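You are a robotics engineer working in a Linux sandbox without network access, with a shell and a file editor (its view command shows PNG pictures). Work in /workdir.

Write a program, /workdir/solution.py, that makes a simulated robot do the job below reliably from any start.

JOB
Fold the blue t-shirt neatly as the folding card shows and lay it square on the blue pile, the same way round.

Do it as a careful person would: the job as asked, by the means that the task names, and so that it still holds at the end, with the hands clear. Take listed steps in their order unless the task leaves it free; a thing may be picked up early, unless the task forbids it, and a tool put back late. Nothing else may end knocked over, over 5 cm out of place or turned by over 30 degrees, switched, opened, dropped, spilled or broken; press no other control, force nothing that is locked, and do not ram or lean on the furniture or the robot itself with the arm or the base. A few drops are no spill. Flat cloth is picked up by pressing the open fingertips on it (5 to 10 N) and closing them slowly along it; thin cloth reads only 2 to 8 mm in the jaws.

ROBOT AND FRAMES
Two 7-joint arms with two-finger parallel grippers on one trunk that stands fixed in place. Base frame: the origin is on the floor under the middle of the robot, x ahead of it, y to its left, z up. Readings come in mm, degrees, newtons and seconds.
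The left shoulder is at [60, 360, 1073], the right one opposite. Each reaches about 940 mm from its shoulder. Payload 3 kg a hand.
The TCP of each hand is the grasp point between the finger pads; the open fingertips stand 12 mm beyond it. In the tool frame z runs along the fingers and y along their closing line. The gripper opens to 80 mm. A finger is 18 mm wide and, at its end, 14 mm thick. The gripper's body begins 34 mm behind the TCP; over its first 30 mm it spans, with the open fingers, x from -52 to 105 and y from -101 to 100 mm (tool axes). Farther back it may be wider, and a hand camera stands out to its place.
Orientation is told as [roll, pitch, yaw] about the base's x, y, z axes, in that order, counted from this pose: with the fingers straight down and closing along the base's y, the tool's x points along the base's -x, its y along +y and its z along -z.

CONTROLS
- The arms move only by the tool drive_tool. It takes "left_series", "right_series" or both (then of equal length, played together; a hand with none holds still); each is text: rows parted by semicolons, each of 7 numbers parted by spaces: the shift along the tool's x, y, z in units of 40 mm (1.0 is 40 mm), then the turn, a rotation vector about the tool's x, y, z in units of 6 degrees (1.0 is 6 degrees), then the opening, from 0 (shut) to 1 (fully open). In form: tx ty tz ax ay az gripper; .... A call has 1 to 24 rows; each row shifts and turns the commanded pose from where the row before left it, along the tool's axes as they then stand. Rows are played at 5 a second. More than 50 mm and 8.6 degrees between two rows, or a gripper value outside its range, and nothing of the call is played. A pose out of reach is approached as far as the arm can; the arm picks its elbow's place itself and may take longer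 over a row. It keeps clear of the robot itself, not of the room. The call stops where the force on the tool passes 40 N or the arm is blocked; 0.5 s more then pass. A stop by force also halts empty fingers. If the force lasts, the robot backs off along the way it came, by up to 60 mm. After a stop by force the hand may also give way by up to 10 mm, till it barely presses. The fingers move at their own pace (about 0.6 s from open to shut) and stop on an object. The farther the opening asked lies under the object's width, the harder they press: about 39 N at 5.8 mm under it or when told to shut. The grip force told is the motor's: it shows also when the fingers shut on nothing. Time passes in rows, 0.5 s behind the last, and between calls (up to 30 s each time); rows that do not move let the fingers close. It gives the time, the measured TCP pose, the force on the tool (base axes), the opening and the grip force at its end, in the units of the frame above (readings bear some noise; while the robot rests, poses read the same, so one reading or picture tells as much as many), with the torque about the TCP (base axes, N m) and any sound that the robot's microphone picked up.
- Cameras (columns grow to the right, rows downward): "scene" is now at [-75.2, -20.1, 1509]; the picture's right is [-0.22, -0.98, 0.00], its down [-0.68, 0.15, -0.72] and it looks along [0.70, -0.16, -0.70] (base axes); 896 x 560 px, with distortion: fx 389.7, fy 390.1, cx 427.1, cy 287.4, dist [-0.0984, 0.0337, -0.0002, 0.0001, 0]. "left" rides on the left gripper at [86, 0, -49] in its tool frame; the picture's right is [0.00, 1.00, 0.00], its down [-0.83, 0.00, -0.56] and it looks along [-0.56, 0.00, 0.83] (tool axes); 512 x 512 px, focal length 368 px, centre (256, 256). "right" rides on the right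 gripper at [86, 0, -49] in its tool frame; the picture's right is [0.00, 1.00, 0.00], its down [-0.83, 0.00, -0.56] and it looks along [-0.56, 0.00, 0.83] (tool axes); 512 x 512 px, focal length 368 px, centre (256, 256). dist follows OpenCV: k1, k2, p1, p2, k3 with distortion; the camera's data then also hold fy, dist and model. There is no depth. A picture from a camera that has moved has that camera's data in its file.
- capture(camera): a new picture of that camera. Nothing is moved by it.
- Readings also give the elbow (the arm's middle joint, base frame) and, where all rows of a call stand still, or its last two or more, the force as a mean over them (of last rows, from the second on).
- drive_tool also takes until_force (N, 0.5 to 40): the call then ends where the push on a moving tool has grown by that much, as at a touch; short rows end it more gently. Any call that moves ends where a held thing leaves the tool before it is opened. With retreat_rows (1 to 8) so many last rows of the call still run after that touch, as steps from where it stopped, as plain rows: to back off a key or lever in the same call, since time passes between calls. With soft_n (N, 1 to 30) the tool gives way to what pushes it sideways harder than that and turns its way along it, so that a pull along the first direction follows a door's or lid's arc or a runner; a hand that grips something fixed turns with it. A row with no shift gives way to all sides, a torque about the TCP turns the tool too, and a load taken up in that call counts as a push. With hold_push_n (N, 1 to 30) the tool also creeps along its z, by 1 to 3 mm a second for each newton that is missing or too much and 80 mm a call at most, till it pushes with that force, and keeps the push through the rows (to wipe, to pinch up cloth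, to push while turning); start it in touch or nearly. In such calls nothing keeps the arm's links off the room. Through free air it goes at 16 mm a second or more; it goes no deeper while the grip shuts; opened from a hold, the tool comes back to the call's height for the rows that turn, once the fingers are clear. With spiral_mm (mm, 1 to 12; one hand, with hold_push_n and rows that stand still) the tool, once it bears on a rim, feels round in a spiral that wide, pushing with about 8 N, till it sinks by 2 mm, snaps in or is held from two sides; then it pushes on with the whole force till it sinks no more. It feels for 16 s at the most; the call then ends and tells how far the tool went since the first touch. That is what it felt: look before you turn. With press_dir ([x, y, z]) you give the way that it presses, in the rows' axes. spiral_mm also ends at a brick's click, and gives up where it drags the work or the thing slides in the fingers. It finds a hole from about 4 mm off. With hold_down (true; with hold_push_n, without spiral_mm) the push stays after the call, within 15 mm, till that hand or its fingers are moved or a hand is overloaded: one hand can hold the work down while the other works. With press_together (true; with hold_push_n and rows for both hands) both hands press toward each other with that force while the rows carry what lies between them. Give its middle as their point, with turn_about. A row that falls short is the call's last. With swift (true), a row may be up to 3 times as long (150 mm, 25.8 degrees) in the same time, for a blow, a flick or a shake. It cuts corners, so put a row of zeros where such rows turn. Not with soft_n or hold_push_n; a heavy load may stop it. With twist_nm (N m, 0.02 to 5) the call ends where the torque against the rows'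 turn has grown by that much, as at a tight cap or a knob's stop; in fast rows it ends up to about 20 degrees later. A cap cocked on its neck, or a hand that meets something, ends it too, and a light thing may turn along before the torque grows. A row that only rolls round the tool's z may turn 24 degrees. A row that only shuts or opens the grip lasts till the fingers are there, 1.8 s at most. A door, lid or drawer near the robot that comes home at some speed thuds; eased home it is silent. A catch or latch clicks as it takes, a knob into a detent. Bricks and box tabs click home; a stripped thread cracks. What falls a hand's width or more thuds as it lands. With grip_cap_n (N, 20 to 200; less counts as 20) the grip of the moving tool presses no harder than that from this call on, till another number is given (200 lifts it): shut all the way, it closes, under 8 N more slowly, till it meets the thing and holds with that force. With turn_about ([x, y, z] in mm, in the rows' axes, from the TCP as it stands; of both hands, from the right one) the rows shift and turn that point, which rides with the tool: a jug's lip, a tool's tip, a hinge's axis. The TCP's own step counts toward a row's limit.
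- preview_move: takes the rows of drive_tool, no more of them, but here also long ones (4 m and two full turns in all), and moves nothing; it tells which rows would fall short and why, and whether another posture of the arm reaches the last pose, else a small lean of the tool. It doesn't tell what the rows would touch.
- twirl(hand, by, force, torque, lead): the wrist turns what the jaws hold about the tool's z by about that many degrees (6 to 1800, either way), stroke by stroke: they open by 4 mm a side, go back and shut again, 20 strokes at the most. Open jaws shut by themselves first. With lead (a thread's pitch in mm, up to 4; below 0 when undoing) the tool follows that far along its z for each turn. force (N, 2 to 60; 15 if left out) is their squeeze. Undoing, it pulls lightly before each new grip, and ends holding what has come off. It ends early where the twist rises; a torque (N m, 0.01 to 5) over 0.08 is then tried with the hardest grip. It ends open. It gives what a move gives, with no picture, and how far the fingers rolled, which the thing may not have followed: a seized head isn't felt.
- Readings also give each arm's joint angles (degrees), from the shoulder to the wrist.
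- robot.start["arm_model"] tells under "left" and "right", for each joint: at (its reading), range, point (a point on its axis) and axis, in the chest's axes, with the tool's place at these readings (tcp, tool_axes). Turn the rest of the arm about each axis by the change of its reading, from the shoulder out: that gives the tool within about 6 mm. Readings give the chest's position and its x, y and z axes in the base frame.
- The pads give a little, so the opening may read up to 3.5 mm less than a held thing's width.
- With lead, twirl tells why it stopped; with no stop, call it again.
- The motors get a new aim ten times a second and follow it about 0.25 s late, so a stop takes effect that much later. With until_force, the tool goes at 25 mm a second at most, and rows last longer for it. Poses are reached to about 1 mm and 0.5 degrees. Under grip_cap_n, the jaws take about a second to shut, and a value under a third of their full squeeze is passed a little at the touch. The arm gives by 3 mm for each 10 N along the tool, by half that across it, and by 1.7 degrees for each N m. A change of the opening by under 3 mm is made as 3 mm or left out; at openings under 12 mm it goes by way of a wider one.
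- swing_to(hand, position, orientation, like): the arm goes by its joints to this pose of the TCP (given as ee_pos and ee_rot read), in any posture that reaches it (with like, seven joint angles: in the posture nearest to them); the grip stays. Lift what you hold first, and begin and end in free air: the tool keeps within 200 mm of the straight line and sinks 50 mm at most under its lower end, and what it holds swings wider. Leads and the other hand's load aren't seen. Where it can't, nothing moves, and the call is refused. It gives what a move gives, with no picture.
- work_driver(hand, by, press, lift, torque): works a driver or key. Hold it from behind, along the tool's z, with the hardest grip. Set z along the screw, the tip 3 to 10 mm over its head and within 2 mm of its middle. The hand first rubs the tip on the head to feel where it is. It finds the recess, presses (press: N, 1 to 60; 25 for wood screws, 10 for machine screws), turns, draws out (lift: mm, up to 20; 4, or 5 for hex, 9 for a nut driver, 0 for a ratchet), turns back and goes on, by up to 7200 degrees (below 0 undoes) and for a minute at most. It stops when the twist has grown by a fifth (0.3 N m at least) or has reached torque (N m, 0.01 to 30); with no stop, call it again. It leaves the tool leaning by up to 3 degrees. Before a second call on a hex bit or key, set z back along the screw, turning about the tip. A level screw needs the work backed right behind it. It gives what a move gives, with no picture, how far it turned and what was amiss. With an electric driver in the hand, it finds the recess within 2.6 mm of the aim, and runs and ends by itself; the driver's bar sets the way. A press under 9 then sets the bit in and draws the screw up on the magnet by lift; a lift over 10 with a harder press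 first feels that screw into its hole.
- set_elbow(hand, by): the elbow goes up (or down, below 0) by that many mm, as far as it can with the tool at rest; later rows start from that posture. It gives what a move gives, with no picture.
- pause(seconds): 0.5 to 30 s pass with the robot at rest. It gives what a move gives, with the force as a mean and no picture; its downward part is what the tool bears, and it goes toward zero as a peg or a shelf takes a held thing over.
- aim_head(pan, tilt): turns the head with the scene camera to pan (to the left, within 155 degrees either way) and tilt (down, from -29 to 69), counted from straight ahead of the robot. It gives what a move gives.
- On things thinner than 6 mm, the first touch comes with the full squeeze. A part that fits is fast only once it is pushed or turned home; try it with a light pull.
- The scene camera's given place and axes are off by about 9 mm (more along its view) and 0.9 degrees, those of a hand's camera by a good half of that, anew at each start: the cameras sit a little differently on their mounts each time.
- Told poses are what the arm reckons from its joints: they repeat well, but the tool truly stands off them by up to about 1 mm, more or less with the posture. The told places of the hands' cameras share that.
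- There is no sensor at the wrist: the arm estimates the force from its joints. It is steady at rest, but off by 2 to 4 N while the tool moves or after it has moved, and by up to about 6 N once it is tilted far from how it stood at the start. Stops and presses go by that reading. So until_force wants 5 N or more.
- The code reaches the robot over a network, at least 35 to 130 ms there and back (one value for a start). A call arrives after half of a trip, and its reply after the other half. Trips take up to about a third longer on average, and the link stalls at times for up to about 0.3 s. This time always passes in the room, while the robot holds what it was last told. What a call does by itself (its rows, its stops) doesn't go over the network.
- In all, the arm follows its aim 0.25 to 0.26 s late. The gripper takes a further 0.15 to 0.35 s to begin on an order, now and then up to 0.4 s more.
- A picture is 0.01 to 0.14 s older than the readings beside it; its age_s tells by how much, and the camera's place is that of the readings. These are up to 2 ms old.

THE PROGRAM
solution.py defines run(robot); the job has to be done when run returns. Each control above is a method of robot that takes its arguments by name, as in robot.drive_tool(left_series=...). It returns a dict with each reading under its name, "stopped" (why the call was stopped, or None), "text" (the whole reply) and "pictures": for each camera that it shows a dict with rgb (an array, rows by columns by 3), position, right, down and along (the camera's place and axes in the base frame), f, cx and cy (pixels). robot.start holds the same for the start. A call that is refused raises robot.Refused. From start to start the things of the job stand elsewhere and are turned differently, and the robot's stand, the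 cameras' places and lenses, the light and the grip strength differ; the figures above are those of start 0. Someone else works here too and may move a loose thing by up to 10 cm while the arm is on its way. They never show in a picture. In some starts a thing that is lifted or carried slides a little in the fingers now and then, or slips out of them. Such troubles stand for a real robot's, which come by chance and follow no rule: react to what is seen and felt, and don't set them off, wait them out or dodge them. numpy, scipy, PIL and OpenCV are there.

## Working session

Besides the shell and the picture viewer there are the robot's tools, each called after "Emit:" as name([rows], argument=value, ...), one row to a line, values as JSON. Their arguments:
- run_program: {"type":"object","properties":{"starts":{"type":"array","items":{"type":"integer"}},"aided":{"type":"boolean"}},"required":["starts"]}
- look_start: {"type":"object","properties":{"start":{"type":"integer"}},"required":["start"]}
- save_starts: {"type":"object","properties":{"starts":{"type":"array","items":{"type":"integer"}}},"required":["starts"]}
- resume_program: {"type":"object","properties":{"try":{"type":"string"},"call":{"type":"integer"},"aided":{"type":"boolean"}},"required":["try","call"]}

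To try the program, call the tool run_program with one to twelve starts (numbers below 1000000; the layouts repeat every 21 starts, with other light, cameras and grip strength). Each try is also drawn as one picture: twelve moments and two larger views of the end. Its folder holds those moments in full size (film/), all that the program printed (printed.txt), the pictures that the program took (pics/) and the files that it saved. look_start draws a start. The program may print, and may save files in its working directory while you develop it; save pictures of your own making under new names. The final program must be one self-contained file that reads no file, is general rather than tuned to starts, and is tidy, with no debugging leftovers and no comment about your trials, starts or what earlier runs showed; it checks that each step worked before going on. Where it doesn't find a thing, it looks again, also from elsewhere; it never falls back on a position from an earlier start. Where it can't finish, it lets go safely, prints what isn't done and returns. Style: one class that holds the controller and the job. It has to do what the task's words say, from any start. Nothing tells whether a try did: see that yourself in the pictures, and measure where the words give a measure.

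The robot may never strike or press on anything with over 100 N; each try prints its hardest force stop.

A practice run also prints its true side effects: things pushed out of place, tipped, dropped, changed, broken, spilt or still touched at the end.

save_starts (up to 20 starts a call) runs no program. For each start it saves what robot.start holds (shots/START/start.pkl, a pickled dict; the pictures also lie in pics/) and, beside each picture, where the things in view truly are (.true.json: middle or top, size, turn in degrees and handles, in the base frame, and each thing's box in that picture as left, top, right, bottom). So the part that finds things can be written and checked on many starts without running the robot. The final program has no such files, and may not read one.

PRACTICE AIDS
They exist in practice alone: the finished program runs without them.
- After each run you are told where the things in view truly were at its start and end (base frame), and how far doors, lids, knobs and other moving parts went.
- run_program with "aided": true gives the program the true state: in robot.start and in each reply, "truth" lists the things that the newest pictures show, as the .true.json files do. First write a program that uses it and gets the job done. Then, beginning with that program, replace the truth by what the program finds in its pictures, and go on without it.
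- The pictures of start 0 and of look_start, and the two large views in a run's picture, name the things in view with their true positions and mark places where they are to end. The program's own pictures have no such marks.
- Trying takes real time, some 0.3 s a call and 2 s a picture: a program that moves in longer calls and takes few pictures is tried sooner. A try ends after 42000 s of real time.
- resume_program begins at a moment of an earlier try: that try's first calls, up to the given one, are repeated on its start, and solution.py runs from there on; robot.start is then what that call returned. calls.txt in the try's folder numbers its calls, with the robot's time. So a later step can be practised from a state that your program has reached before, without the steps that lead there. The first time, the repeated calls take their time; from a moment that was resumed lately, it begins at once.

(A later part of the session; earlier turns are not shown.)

View /workdir/pics/c.jpg

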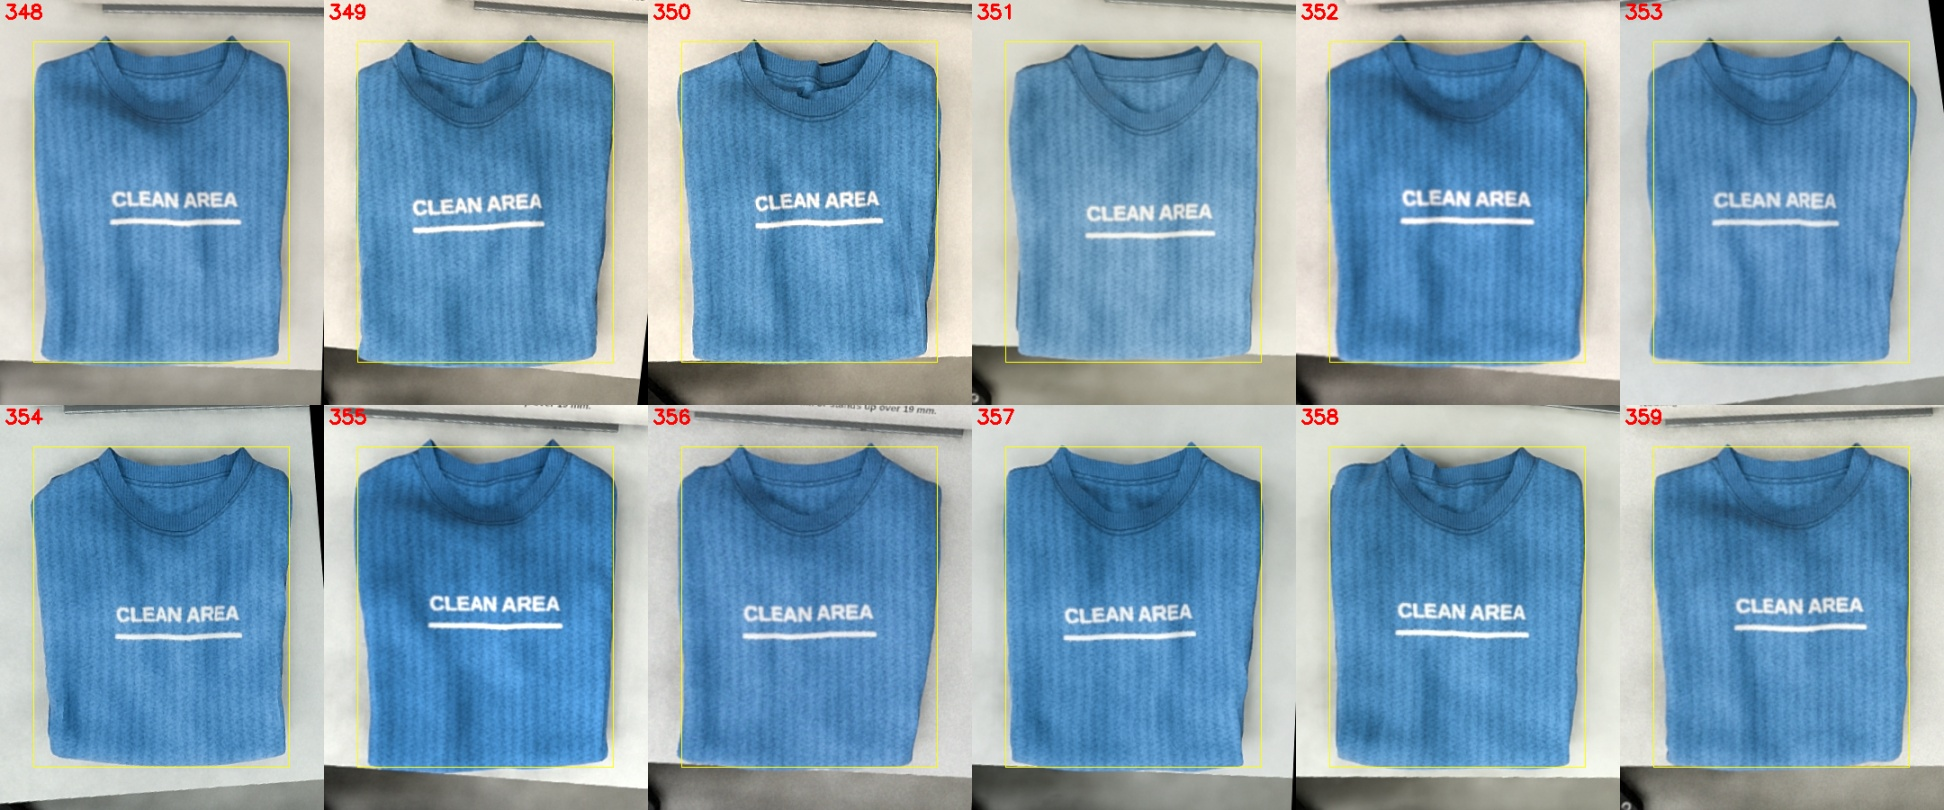

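View /workdir/pics/d.jpg

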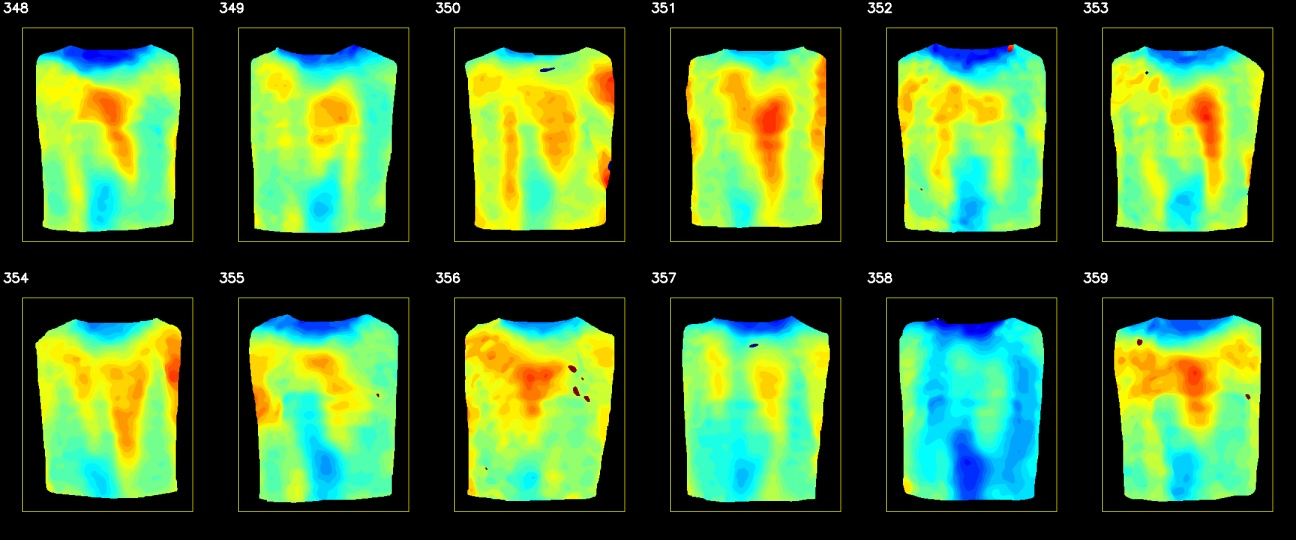

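View /workdir/runs/048_start351/film.png

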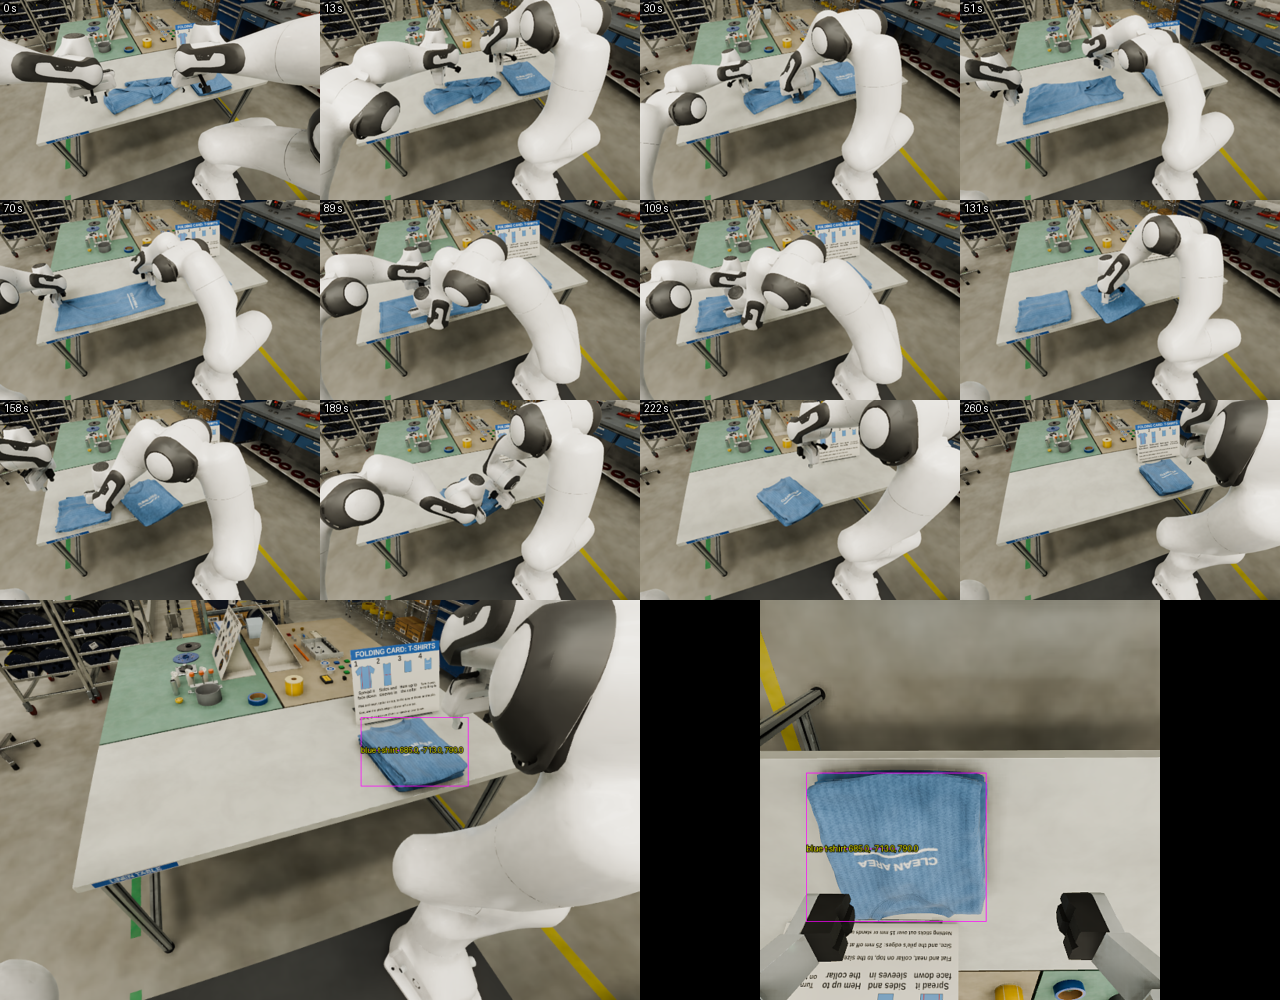

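```bash
cd /workdir; for s in 348 356; do echo == $s; grep -n -i -B3 -A3 "stop\|force" runs/048_start$s/calls.txt | cut -c1-200 | grep -v until_force | head -30; done; head -5 runs/048_start348/calls.txt | cut -c1-250; cat dev/ends.py; cat dev/band.py
```

```text
== 348
== 356
1 2.3 s drive_tool
2 2.6 s capture
3 5.9 s drive_tool
4 6.0 s capture
5 6.0 s capture
import sys,glob,cv2,numpy as np
T=[];U=[]
for d in sorted(glob.glob('runs/%s_start*'%sys.argv[1]),key=lambda d:int(d.split('start')[1])):
    f=cv2.imread(d+'/film.png'); t=f[600:1000,760:1160].copy(); cv2.putText(t,d.split('start')[1],(5,20),0,.7,(0,0,255),2); T.append(t)
while len(T)%4: T.append(T[0]*0)
cv2.imwrite('pics/e.jpg',np.vstack([np.hstack(T[i:i+4]) for i in range(0,len(T),4)]))
import sys; sys.path.insert(0,'/workdir'); sys.path.insert(0,'/workdir/dev')
import numpy as np, json, cv2, glob, pickle
import fake, final as S
fake.S=S; UP=S.UP
def pic(f):
    j=json.load(open(f[:-4]+'.json')); j={k:(np.array(v) if isinstance(v,list) else v) for k,v in j.items()}
    j['rgb']=cv2.imread(f)[...,::-1].copy(); j['free']=np.ones(j['rgb'].shape[:2],np.uint8); return j
T=[]
for d in sorted(glob.glob('runs/%s_start*'%sys.argv[1])):
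    fs=sorted(glob.glob(d+'/pics/*.png'))[3:]; s=S.ShirtFolder(fake.Fake()); m=pickle.load(open(d+'/mount.pkl','rb'))['right']
    k=[i for i,f in enumerate(fs) if 'left' in f][-1]; pair=lambda i:[s.shifted(pic(f),m) for f in (fs[i+1],fs[i])]
    P=pair(k-2); c=np.array([*(P[0]['position']+(15,20,0))[:2],780.]); c[2]=np.median(s.triangulate(P,s.track(P,c))[0][:,2])
    mid,turn,L,W=s.box(s.outlines(P[:1],c,(270,220),least=50000)[0]); P=pair(k+2)
    A=np.array([s.heading(turn),s.heading(turn+90),UP]); flat=s.grid((0,0,0),(215,180))@A+(*mid,c[2]+24)
    im=cv2.remap(np.ascontiguousarray(P[0]['rgb'][...,::-1]),s.project(P[0],flat),None,cv2.INTER_CUBIC); im=cv2.convertScaleAbs(im,alpha=200/np.percentile(im[100:350,80:280,0],60))
    for g,col in ((0,(0,255,255)),(25,(0,0,255)),(-25,(0,0,255))):
        cv2.rectangle(im,(int(180-W/2-g),int(215-L/2-g)),(int(180+W/2+g),int(215+L/2+g)),col,1)
    im=np.ascontiguousarray(im[::-1,::-1]); cv2.putText(im,d.split('start')[1],(150,300),0,.7,(255,255,255),2); T.append(im)
cv2.imwrite('pics/f.jpg',cv2.resize(np.vstack([np.hstack(T[i:i+4]) for i in range(0,12,4)]),None,fx=1.15,fy=1.15))
```

```bash
cd /workdir; python dev/band.py 048; python dev/ends.py 048; python dev/one.py runs/048_start351; for s in 348 356 349; do echo == $s; awk '{printf "%s:%s:%s ", $1,$2,substr($4,1,3)}' runs/048_start$s/calls.txt | fold -w 220; echo; done; ls runs/048_start348
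```

```text
['089_right.png', '091_right.png', '101_right.png', '103_right.png', '105_right.png', '107_right.png', '117_right.png', '119_right.png', '123_left.png', '124_right.png', '146_right.png', '148_right.png', '167_right.png', '170_right.png', '182_right.png', '184_right.png']
(array([ 615.0029922 , -241.50021325]), 20.170650482177734, np.float64(358.5143848565887), np.float64(314.4352124451682)) 769.5929672471169
== 348
1:2.3:dri 2:2.6:cap 3:5.9:dri 4:6.0:cap 5:6.0:cap 6:7.5:dri 7:7.6:cap 8:7.7:cap 9:9.8:dri 10:9.9:cap 11:10.0:cap 12:11.9:dri 13:11.9:cap 14:12.0:cap 15:14.4:dri 16:14.5:cap 17:14.6:cap 18:17.1:dri 19:17.1:cap 20:17.2:cap
 21:19.4:dri 22:24.8:dri 23:26.2:dri 24:27.4:dri 25:29.0:dri 26:29.1:cap 27:29.2:cap 28:30.9:dri 29:30.9:cap 30:32.2:dri 31:33.2:dri 32:38.8:dri 33:40.2:dri 34:43.8:dri 35:47.4:dri 36:50.0:dri 37:51.3:dri 38:53.6:dri 39:
55.7:dri 40:55.8:cap 41:55.8:cap 42:58.8:dri 43:59.9:dri 44:61.6:dri 45:62.6:dri 46:65.3:dri 47:69.0:dri 48:72.0:dri 49:73.3:dri 50:74.8:dri 51:76.8:dri 52:78.5:swi 53:78.5:cap 54:78.6:cap 55:81.7:dri 56:83.3:dri 57:84.3
:dri 58:92.6:dri 59:93.6:dri 60:96.2:dri 61:97.3:dri 62:98.3:dri 63:106.1:dri 64:107.8:dri 65:111.1:dri 66:115.6:dri 67:117.1:dri 68:118.8:dri 69:120.1:dri 70:121.8:dri 71:124.5:swi 72:126.1:dri 73:126.1:cap 74:127.1:dri
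 75:127.2:cap 76:129.0:dri 77:131.1:dri 78:132.1:dri 79:133.0:dri 80:138.4:dri 81:139.2:dri 82:140.1:dri 83:141.7:dri 84:141.7:cap 85:142.8:dri 86:142.9:cap 87:144.8:dri 88:146.2:swi 89:147.7:swi 90:147.8:cap 91:147.8:ca
p 92:150.2:dri 93:151.6:dri 94:152.6:dri 95:160.1:dri 96:161.1:dri 97:162.9:dri 98:164.0:dri 99:165.0:dri 100:173.5:dri 101:174.5:dri 102:177.2:dri 103:181.3:dri 104:184.7:dri 105:186.1:dri 106:187.6:dri 107:189.7:dri 10
8:191.0:dri 109:191.0:cap 110:192.2:dri 111:192.2:cap 112:193.8:dri 113:197.7:dri 114:198.4:dri 115:202.2:dri 116:202.9:dri 117:206.5:dri 118:207.4:dri 119:211.1:dri 120:211.9:dri 121:213.3:dri 122:215.0:dri 123:216.0:dr
i 124:220.4:dri 125:221.8:dri 126:223.2:dri 127:223.2:cap 128:224.2:dri 129:224.2:cap 130:226.4:dri 131:227.3:dri 132:229.1:dri 133:230.6:dri 134:232.0:dri 135:232.0:cap 136:233.1:dri 137:233.1:cap 138:234.9:dri 139:238.
8:dri 140:239.7:dri 141:243.4:dri 142:244.2:dri 143:247.9:dri 144:248.6:dri 145:252.4:dri 146:253.2:dri 147:255.1:dri 148:255.2:cap 149:256.3:dri 150:256.4:cap 151:259.0:dri 
== 356
1:1.9:dri 2:2.0:cap 3:4.5:dri 4:4.5:cap 5:4.6:cap 6:6.1:dri 7:6.2:cap 8:6.2:cap 9:7.8:dri 10:7.8:cap 11:7.9:cap 12:9.1:dri 13:9.2:cap 14:9.2:cap 15:10.8:dri 16:10.8:cap 17:10.9:cap 18:13.2:dri 19:13.3:cap 20:13.3:cap 21:
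15.3:dri 22:20.8:dri 23:22.1:dri 24:23.0:dri 25:25.4:dri 26:25.4:cap 27:25.5:cap 28:28.0:dri 29:28.0:cap 30:29.2:dri 31:30.1:dri 32:35.7:dri 33:37.1:dri 34:40.6:dri 35:44.2:dri 36:46.9:dri 37:48.1:dri 38:50.5:dri 39:53.2
:dri 40:53.2:cap 41:53.3:cap 42:55.4:dri 43:56.4:dri 44:57.9:dri 45:59.4:dri 46:62.0:dri 47:65.5:dri 48:68.5:dri 49:69.8:dri 50:71.3:dri 51:73.8:dri 52:75.6:swi 53:75.7:cap 54:75.7:cap 55:78.9:dri 56:80.2:dri 57:81.2:dri
 58:84.6:dri 59:85.5:dri 60:87.3:dri 61:88.4:dri 62:89.4:dri 63:92.9:dri 64:93.9:dri 65:97.2:dri 66:101.1:dri 67:102.6:dri 68:104.2:dri 69:105.3:dri 70:106.9:dri 71:109.4:swi 72:111.1:dri 73:111.1:cap 74:112.2:dri 75:112
.3:cap 76:113.9:dri 77:115.9:dri 78:116.8:dri 79:117.8:dri 80:119.3:dri 81:120.3:dri 82:121.8:dri 83:121.8:cap 84:122.8:dri 85:122.8:cap 86:124.5:dri 87:126.7:dri 88:127.6:dri 89:128.8:dri 90:133.5:dri 91:134.5:dri 92:13
5.8:dri 93:135.9:cap 94:137.0:dri 95:137.0:cap 96:139.7:dri 97:141.0:swi 98:142.6:swi 99:142.6:cap 100:142.7:cap 101:145.7:dri 102:147.8:dri 103:148.7:dri 104:151.7:dri 105:152.6:dri 106:154.6:dri 107:156.5:dri 108:157.4
:dri 109:164.2:dri 110:165.6:dri 111:168.4:dri 112:172.8:dri 113:176.2:dri 114:178.4:dri 115:180.8:dri 116:183.5:dri 117:184.7:dri 118:184.7:cap 119:185.7:dri 120:185.7:cap 121:187.3:dri 122:191.0:dri 123:191.8:dri 124:1
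95.3:dri 125:196.1:dri 126:199.8:dri 127:200.6:dri 128:204.3:dri 129:205.0:dri 130:206.4:dri 131:208.1:dri 132:209.1:dri 133:213.7:dri 134:215.2:dri 135:216.5:dri 136:216.6:cap 137:217.7:dri 138:217.7:cap 139:219.5:dri 1
40:223.3:dri 141:224.0:dri 142:228.4:dri 143:229.1:dri 144:232.8:dri 145:233.8:dri 146:237.5:dri 147:238.4:dri 148:240.1:dri 149:240.2:cap 150:241.9:dri 151:241.9:cap 152:243.9:dri 
== 349
1:1.9:dri 2:2.1:cap 3:4.6:dri 4:4.7:cap 5:4.9:cap 6:6.4:dri 7:6.5:cap 8:6.7:cap 9:8.3:dri 10:8.4:cap 11:8.5:cap 12:10.0:dri 13:10.1:cap 14:10.2:cap 15:12.0:dri 16:12.1:cap 17:12.3:cap 18:14.7:dri 19:14.8:cap 20:14.9:cap 
21:16.8:dri 22:22.3:dri 23:23.8:dri 24:24.8:dri 25:26.4:dri 26:26.6:cap 27:26.8:cap 28:28.5:dri 29:28.7:cap 30:29.9:dri 31:30.9:dri 32:36.5:dri 33:38.1:dri 34:41.6:dri 35:45.8:dri 36:49.2:dri 37:50.5:dri 38:52.2:dri 39:5
4.9:dri 40:56.6:swi 41:56.7:cap 42:56.8:cap 43:59.1:dri 44:60.1:dri 45:61.9:dri 46:63.4:dri 47:66.0:dri 48:69.5:dri 49:73.2:dri 50:74.6:dri 51:76.2:dri 52:78.3:dri 53:78.4:cap 54:78.5:cap 55:81.8:dri 56:83.2:dri 57:84.2:
dri 58:91.7:dri 59:93.2:dri 60:95.8:dri 61:97.0:dri 62:98.1:dri 63:105.9:dri 64:108.1:dri 65:110.8:dri 66:114.8:dri 67:117.0:dri 68:118.8:dri 69:120.1:dri 70:122.6:dri 71:125.7:swi 72:127.8:dri 73:128.0:cap 74:129.2:dri 
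75:129.4:cap 76:131.1:dri 77:133.2:dri 78:134.2:dri 79:135.2:dri 80:140.1:dri 81:141.1:dri 82:142.7:dri 83:142.8:cap 84:143.9:dri 85:144.1:cap 86:146.1:dri 87:147.7:swi 88:147.8:cap 89:147.9:cap 90:151.2:dri 91:152.7:dri
 92:153.7:dri 93:157.0:dri 94:158.0:dri 95:160.1:dri 96:162.0:dri 97:163.1:dri 98:166.1:dri 99:167.1:dri 100:170.0:dri 101:174.3:dri 102:177.8:dri 103:180.1:dri 104:182.5:dri 105:185.2:dri 106:187.8:dri 107:187.9:cap 108
:188.9:dri 109:189.0:cap 110:190.7:dri 111:194.8:dri 112:195.7:dri 113:199.3:dri 114:200.1:dri 115:203.9:dri 116:204.7:dri 117:208.3:dri 118:209.1:dri 119:211.5:dri 120:213.3:dri 121:214.3:dri 122:218.6:dri 123:220.2:dri
 124:221.6:dri 125:221.7:cap 126:222.9:dri 127:223.1:cap 128:224.7:dri 129:228.8:dri 130:229.6:dri 131:233.4:dri 132:234.2:dri 133:237.8:dri 134:238.6:dri 135:243.0:dri 136:243.8:dri 137:245.4:dri 138:245.6:cap 139:246.8
:dri 140:246.9:cap 141:249.1:dri 
calls.txt
film
film.png
mount.pkl
pics
printed.txt
solution.py
```

View /workdir/pics/f.jpg

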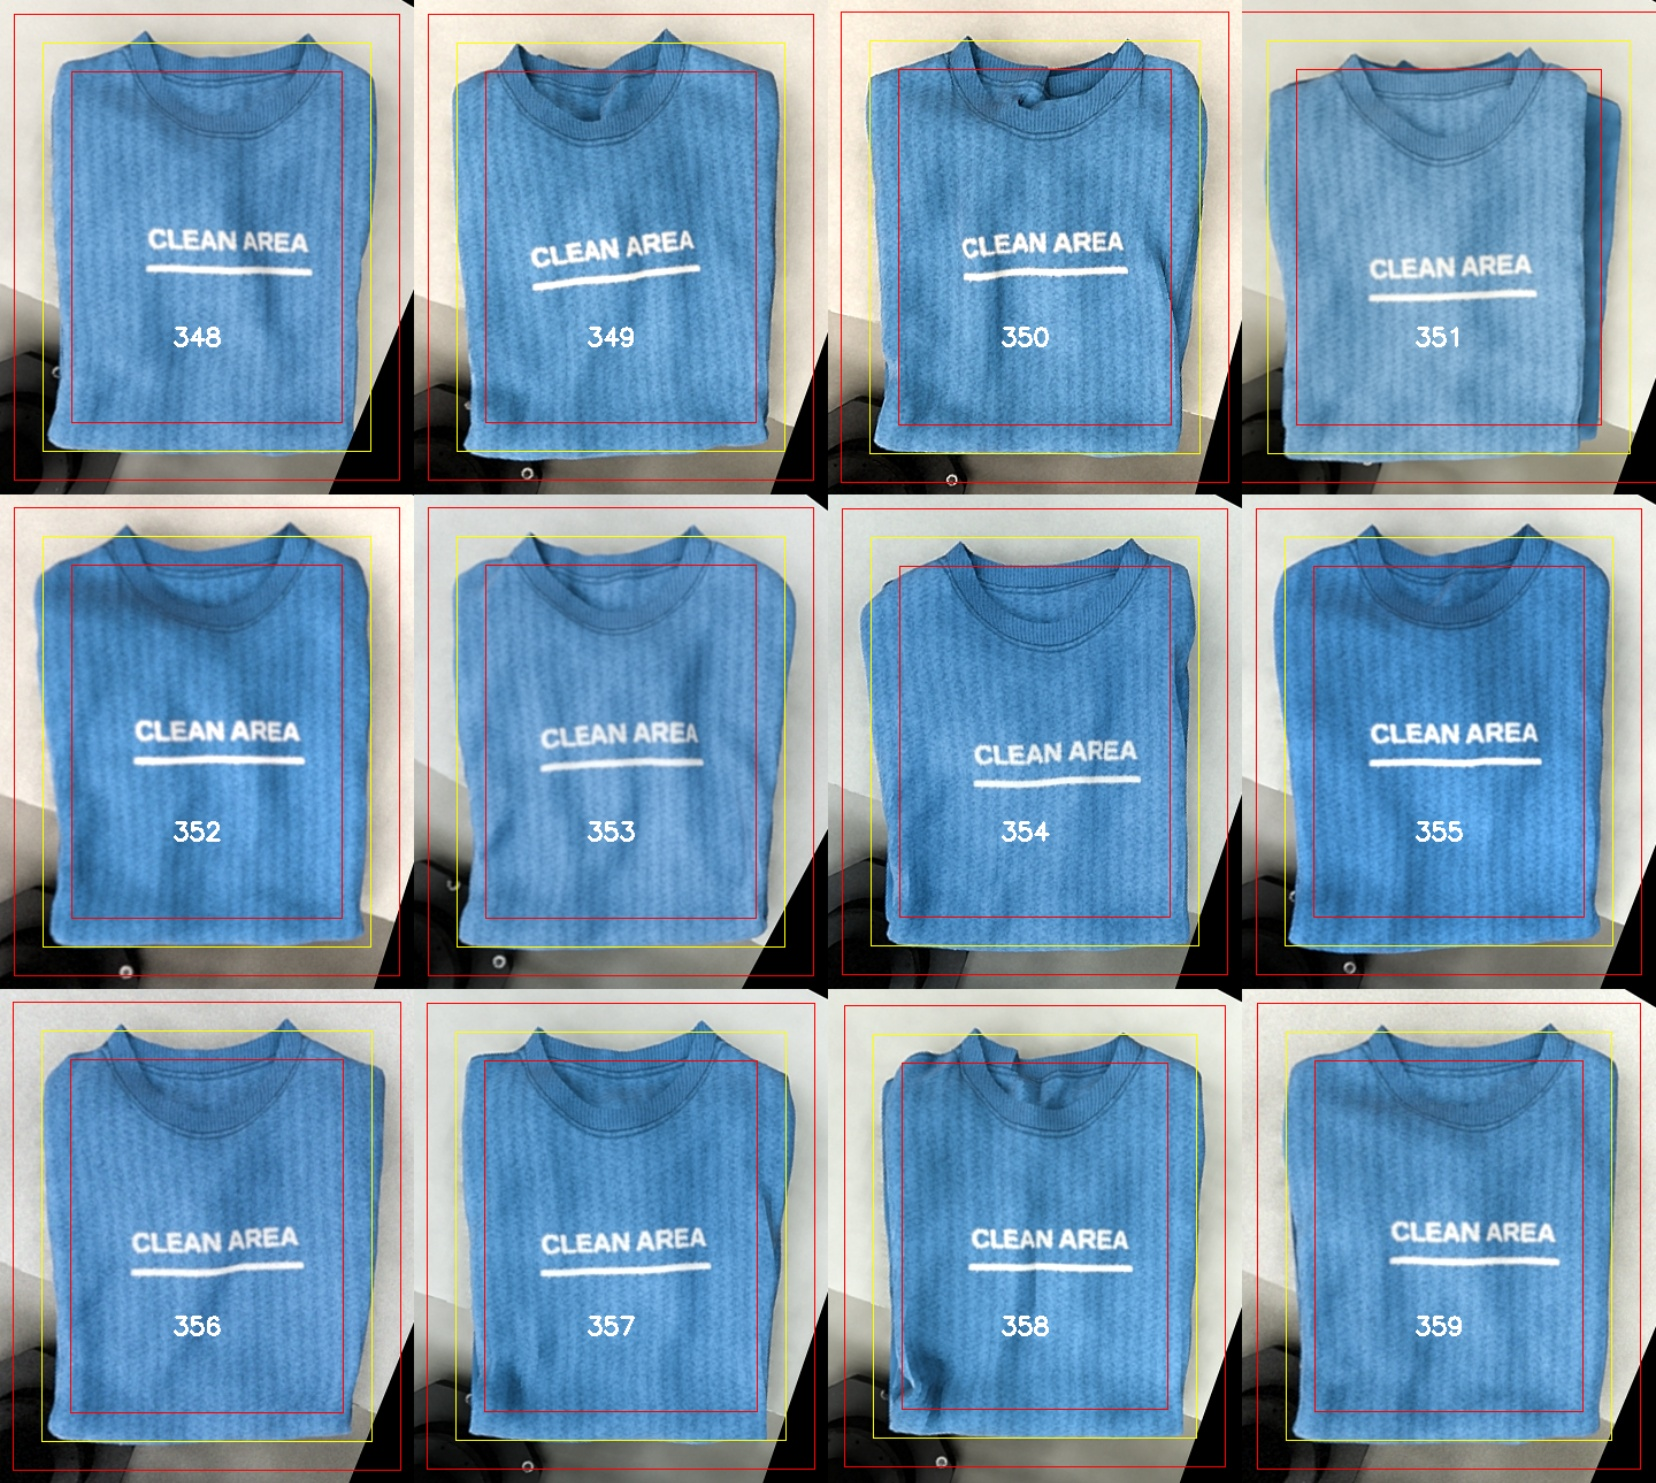

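View /workdir/pics/e.jpg

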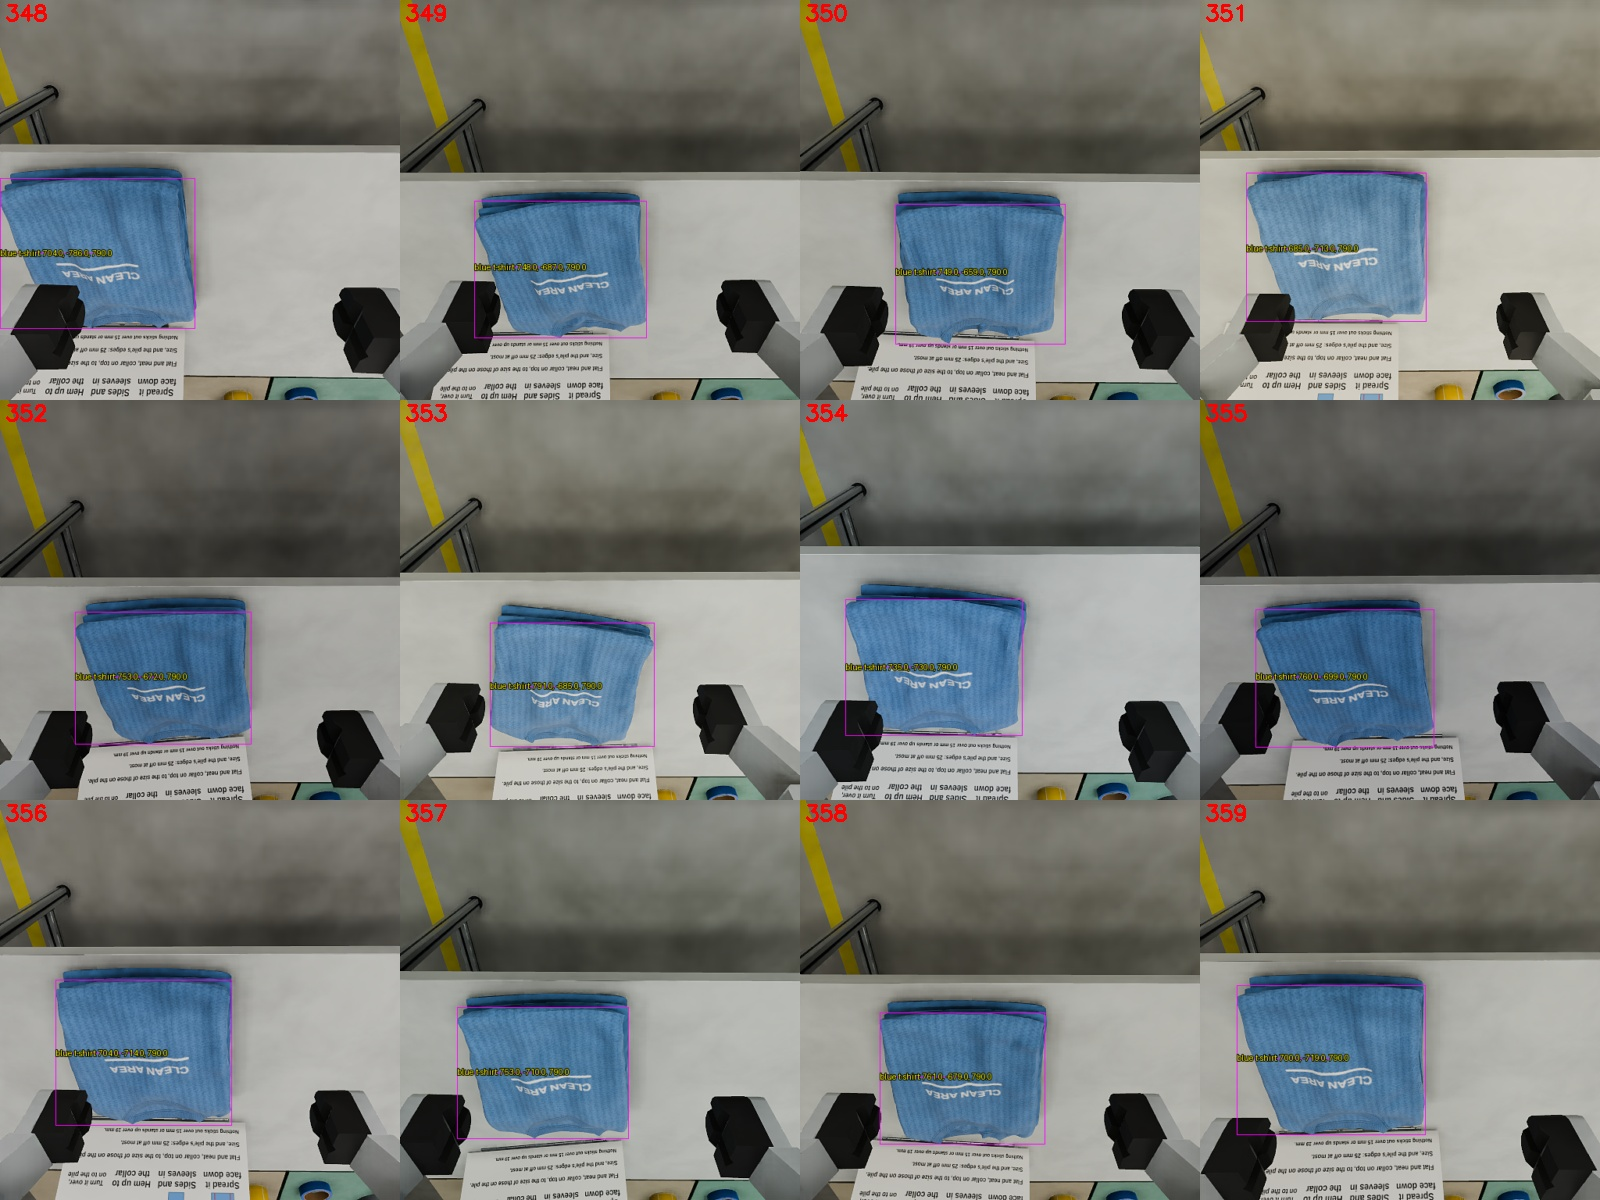

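View /workdir/pics/a.jpg

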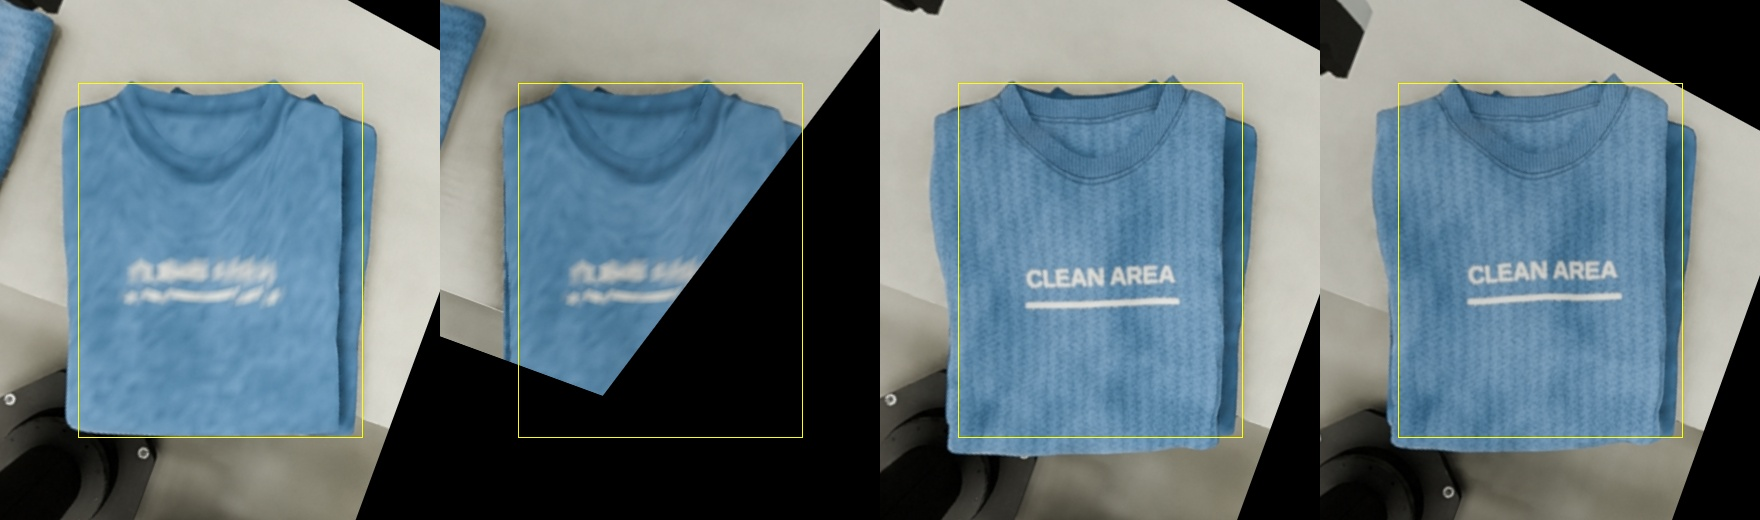

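```bash
cd /workdir
diff solution.py dev/final_048.py && echo same
```

```text
same
```

Emit:
run_program(starts=[360,361,362,363,364,365,366,367,368,369])

```text
start 360: the program ran to its end; ended at 243 s after 142 calls; force stops 0; side effects: none; picture: runs/049_start360/film.png
truly, at the start (base frame, mm): blue t-shirt middle [777.0, -188.0, 755.0], its own corners (two of the hem, then the upper outer ends) [[853.0, 82.0, 755.0], [824.0, 71.0, 742.0], [888.0, -82.0, 771.0], [644.0, -219.0, 751.0]], the middle of its top edge [799.0, -340.0, 747.0], 32% lying open
truly, at the end (base frame, mm): blue t-shirt middle [775.0, -676.0, 791.0], its own corners (two of the hem, then the upper outer ends) [[912.0, -611.0, 781.0], [935.0, -728.0, 783.0], [879.0, -696.0, 789.0], [847.0, -719.0, 802.0]], the middle of its top edge [956.0, -683.0, 781.0], 28% lying open

start 361: the program ran to its end; ended at 242 s after 141 calls; force stops 0; side effects: none; picture: runs/049_start361/film.png
truly, at the start (base frame, mm): blue t-shirt middle [745.0, -170.0, 755.0], its own corners (two of the hem, then the upper outer ends) [[781.0, 108.0, 755.0], [754.0, 93.0, 742.0], [840.0, -49.0, 771.0], [618.0, -220.0, 751.0]], the middle of its top edge [788.0, -317.0, 747.0], 32% lying open
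truly, at the end (base frame, mm): blue t-shirt middle [754.0, -698.0, 791.0], its own corners (two of the hem, then the upper outer ends) [[880.0, -629.0, 785.0], [892.0, -752.0, 785.0], [850.0, -724.0, 785.0], [836.0, -717.0, 802.0]], the middle of its top edge [922.0, -678.0, 785.0], 29% lying open

start 362: the program ran to its end; ended at 242 s after 140 calls; force stops 0; side effects: none; picture: runs/049_start362/film.png
truly, at the start (base frame, mm): blue t-shirt middle [717.0, -244.0, 755.0], its own corners (two of the hem, then the upper outer ends) [[774.0, 31.0, 755.0], [746.0, 18.0, 742.0], [821.0, -130.0, 771.0], [587.0, -285.0, 751.0]], the middle of its top edge [749.0, -394.0, 747.0], 32% lying open
truly, at the end (base frame, mm): blue t-shirt middle [691.0, -710.0, 790.0], its own corners (two of the hem, then the upper outer ends) [[837.0, -650.0, 781.0], [847.0, -752.0, 784.0], [792.0, -725.0, 784.0], [760.0, -741.0, 796.0]], the middle of its top edge [869.0, -715.0, 781.0], 28% lying open

start 363: the program ran to its end; ended at 257 s after 157 calls; force stops 0; side effects: none; picture: runs/049_start363/film.png
truly, at the start (base frame, mm): blue t-shirt middle [779.0, -184.0, 755.0], its own corners (two of the hem, then the upper outer ends) [[844.0, 89.0, 755.0], [815.0, 77.0, 742.0], [885.0, -73.0, 771.0], [647.0, -221.0, 751.0]], the middle of its top edge [806.0, -335.0, 747.0], 32% lying open
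truly, at the end (base frame, mm): blue t-shirt middle [758.0, -657.0, 790.0], its own corners (two of the hem, then the upper outer ends) [[898.0, -580.0, 781.0], [915.0, -731.0, 785.0], [864.0, -686.0, 785.0], [838.0, -696.0, 800.0]], the middle of its top edge [934.0, -669.0, 781.0], 28% lying open

start 364: the program ran to its end; ended at 250 s after 152 calls; force stops 0; side effects: none; picture: runs/049_start364/film.png
truly, at the start (base frame, mm): blue t-shirt middle [675.0, -254.0, 755.0], its own corners (two of the hem, then the upper outer ends) [[750.0, 17.0, 755.0], [721.0, 6.0, 742.0], [786.0, -146.0, 771.0], [543.0, -285.0, 751.0]], the middle of its top edge [697.0, -405.0, 747.0], 32% lying open
truly, at the end (base frame, mm): blue t-shirt middle [707.0, -707.0, 790.0], its own corners (two of the hem, then the upper outer ends) [[838.0, -636.0, 784.0], [855.0, -789.0, 784.0], [815.0, -756.0, 789.0], [789.0, -728.0, 800.0]], the middle of its top edge [889.0, -715.0, 782.0], 29% lying open

start 365: the program ran to its end; ended at 246 s after 142 calls; force stops 0; side effects: none; picture: runs/049_start365/film.png
truly, at the start (base frame, mm): blue t-shirt middle [745.0, -171.0, 755.0], its own corners (two of the hem, then the upper outer ends) [[782.0, 107.0, 755.0], [755.0, 92.0, 742.0], [840.0, -50.0, 771.0], [618.0, -221.0, 751.0]], the middle of its top edge [788.0, -318.0, 747.0], 32% lying open
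truly, at the end (base frame, mm): blue t-shirt middle [752.0, -659.0, 790.0], its own corners (two of the hem, then the upper outer ends) [[912.0, -585.0, 784.0], [892.0, -703.0, 786.0], [845.0, -686.0, 785.0], [841.0, -642.0, 795.0]], the middle of its top edge [924.0, -649.0, 781.0], 28% lying open

start 366: the program ran to its end; ended at 245 s after 141 calls; force stops 0; side effects: none; picture: runs/049_start366/film.png
truly, at the start (base frame, mm): blue t-shirt middle [729.0, -205.0, 755.0], its own corners (two of the hem, then the upper outer ends) [[778.0, 71.0, 755.0], [750.0, 57.0, 742.0], [829.0, -88.0, 771.0], [599.0, -249.0, 751.0]], the middle of its top edge [765.0, -354.0, 747.0], 32% lying open
truly, at the end (base frame, mm): blue t-shirt middle [735.0, -749.0, 790.0], its own corners (two of the hem, then the upper outer ends) [[866.0, -682.0, 784.0], [882.0, -800.0, 785.0], [829.0, -732.0, 785.0], [821.0, -745.0, 797.0]], the middle of its top edge [911.0, -759.0, 785.0], 29% lying open

start 367: the program ran to its end; ended at 273 s after 157 calls; force stops 0; side effects: none; picture: runs/049_start367/film.png
truly, at the start (base frame, mm): blue t-shirt middle [760.0, -207.0, 755.0], its own corners (two of the hem, then the upper outer ends) [[842.0, 62.0, 755.0], [813.0, 52.0, 742.0], [874.0, -103.0, 771.0], [626.0, -234.0, 751.0]], the middle of its top edge [778.0, -358.0, 747.0], 32% lying open
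truly, at the end (base frame, mm): blue t-shirt middle [703.0, -667.0, 791.0], its own corners (two of the hem, then the upper outer ends) [[852.0, -598.0, 790.0], [850.0, -715.0, 781.0], [815.0, -686.0, 786.0], [783.0, -681.0, 801.0]], the middle of its top edge [884.0, -669.0, 781.0], 28% lying open

start 368: the program ran to its end; ended at 245 s after 151 calls; force stops 1, the hardest at 40 N; side effects: none; picture: runs/049_start368/film.png
truly, at the start (base frame, mm): blue t-shirt middle [711.0, -231.0, 755.0], its own corners (two of the hem, then the upper outer ends) [[756.0, 47.0, 755.0], [729.0, 32.0, 742.0], [809.0, -112.0, 771.0], [582.0, -276.0, 751.0]], the middle of its top edge [749.0, -378.0, 747.0], 32% lying open
truly, at the end (base frame, mm): blue t-shirt middle [763.0, -702.0, 790.0], its own corners (two of the hem, then the upper outer ends) [[850.0, -595.0, 784.0], [918.0, -718.0, 785.0], [854.0, -686.0, 784.0], [856.0, -678.0, 790.0]], the middle of its top edge [944.0, -656.0, 782.0], 30% lying open

start 369: the program ran to its end; ended at 254 s after 150 calls; force stops 1, the hardest at 40 N; side effects: none; picture: runs/049_start369/film.png
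truly, at the start (base frame, mm): blue t-shirt middle [719.0, -277.0, 755.0], its own corners (two of the hem, then the upper outer ends) [[798.0, -8.0, 755.0], [769.0, -19.0, 742.0], [831.0, -172.0, 771.0], [586.0, -307.0, 751.0]], the middle of its top edge [739.0, -429.0, 747.0], 32% lying open; folded blue t-shirt middle [720.0, -782.0, 769.0], turned -88.0 degrees
truly, at the end (base frame, mm): blue t-shirt middle [708.0, -782.0, 790.0], its own corners (two of the hem, then the upper outer ends) [[827.0, -710.0, 784.0], [856.0, -817.0, 784.0], [790.0, -761.0, 785.0], [801.0, -777.0, 793.0]], the middle of its top edge [890.0, -776.0, 781.0], 29% lying open
```

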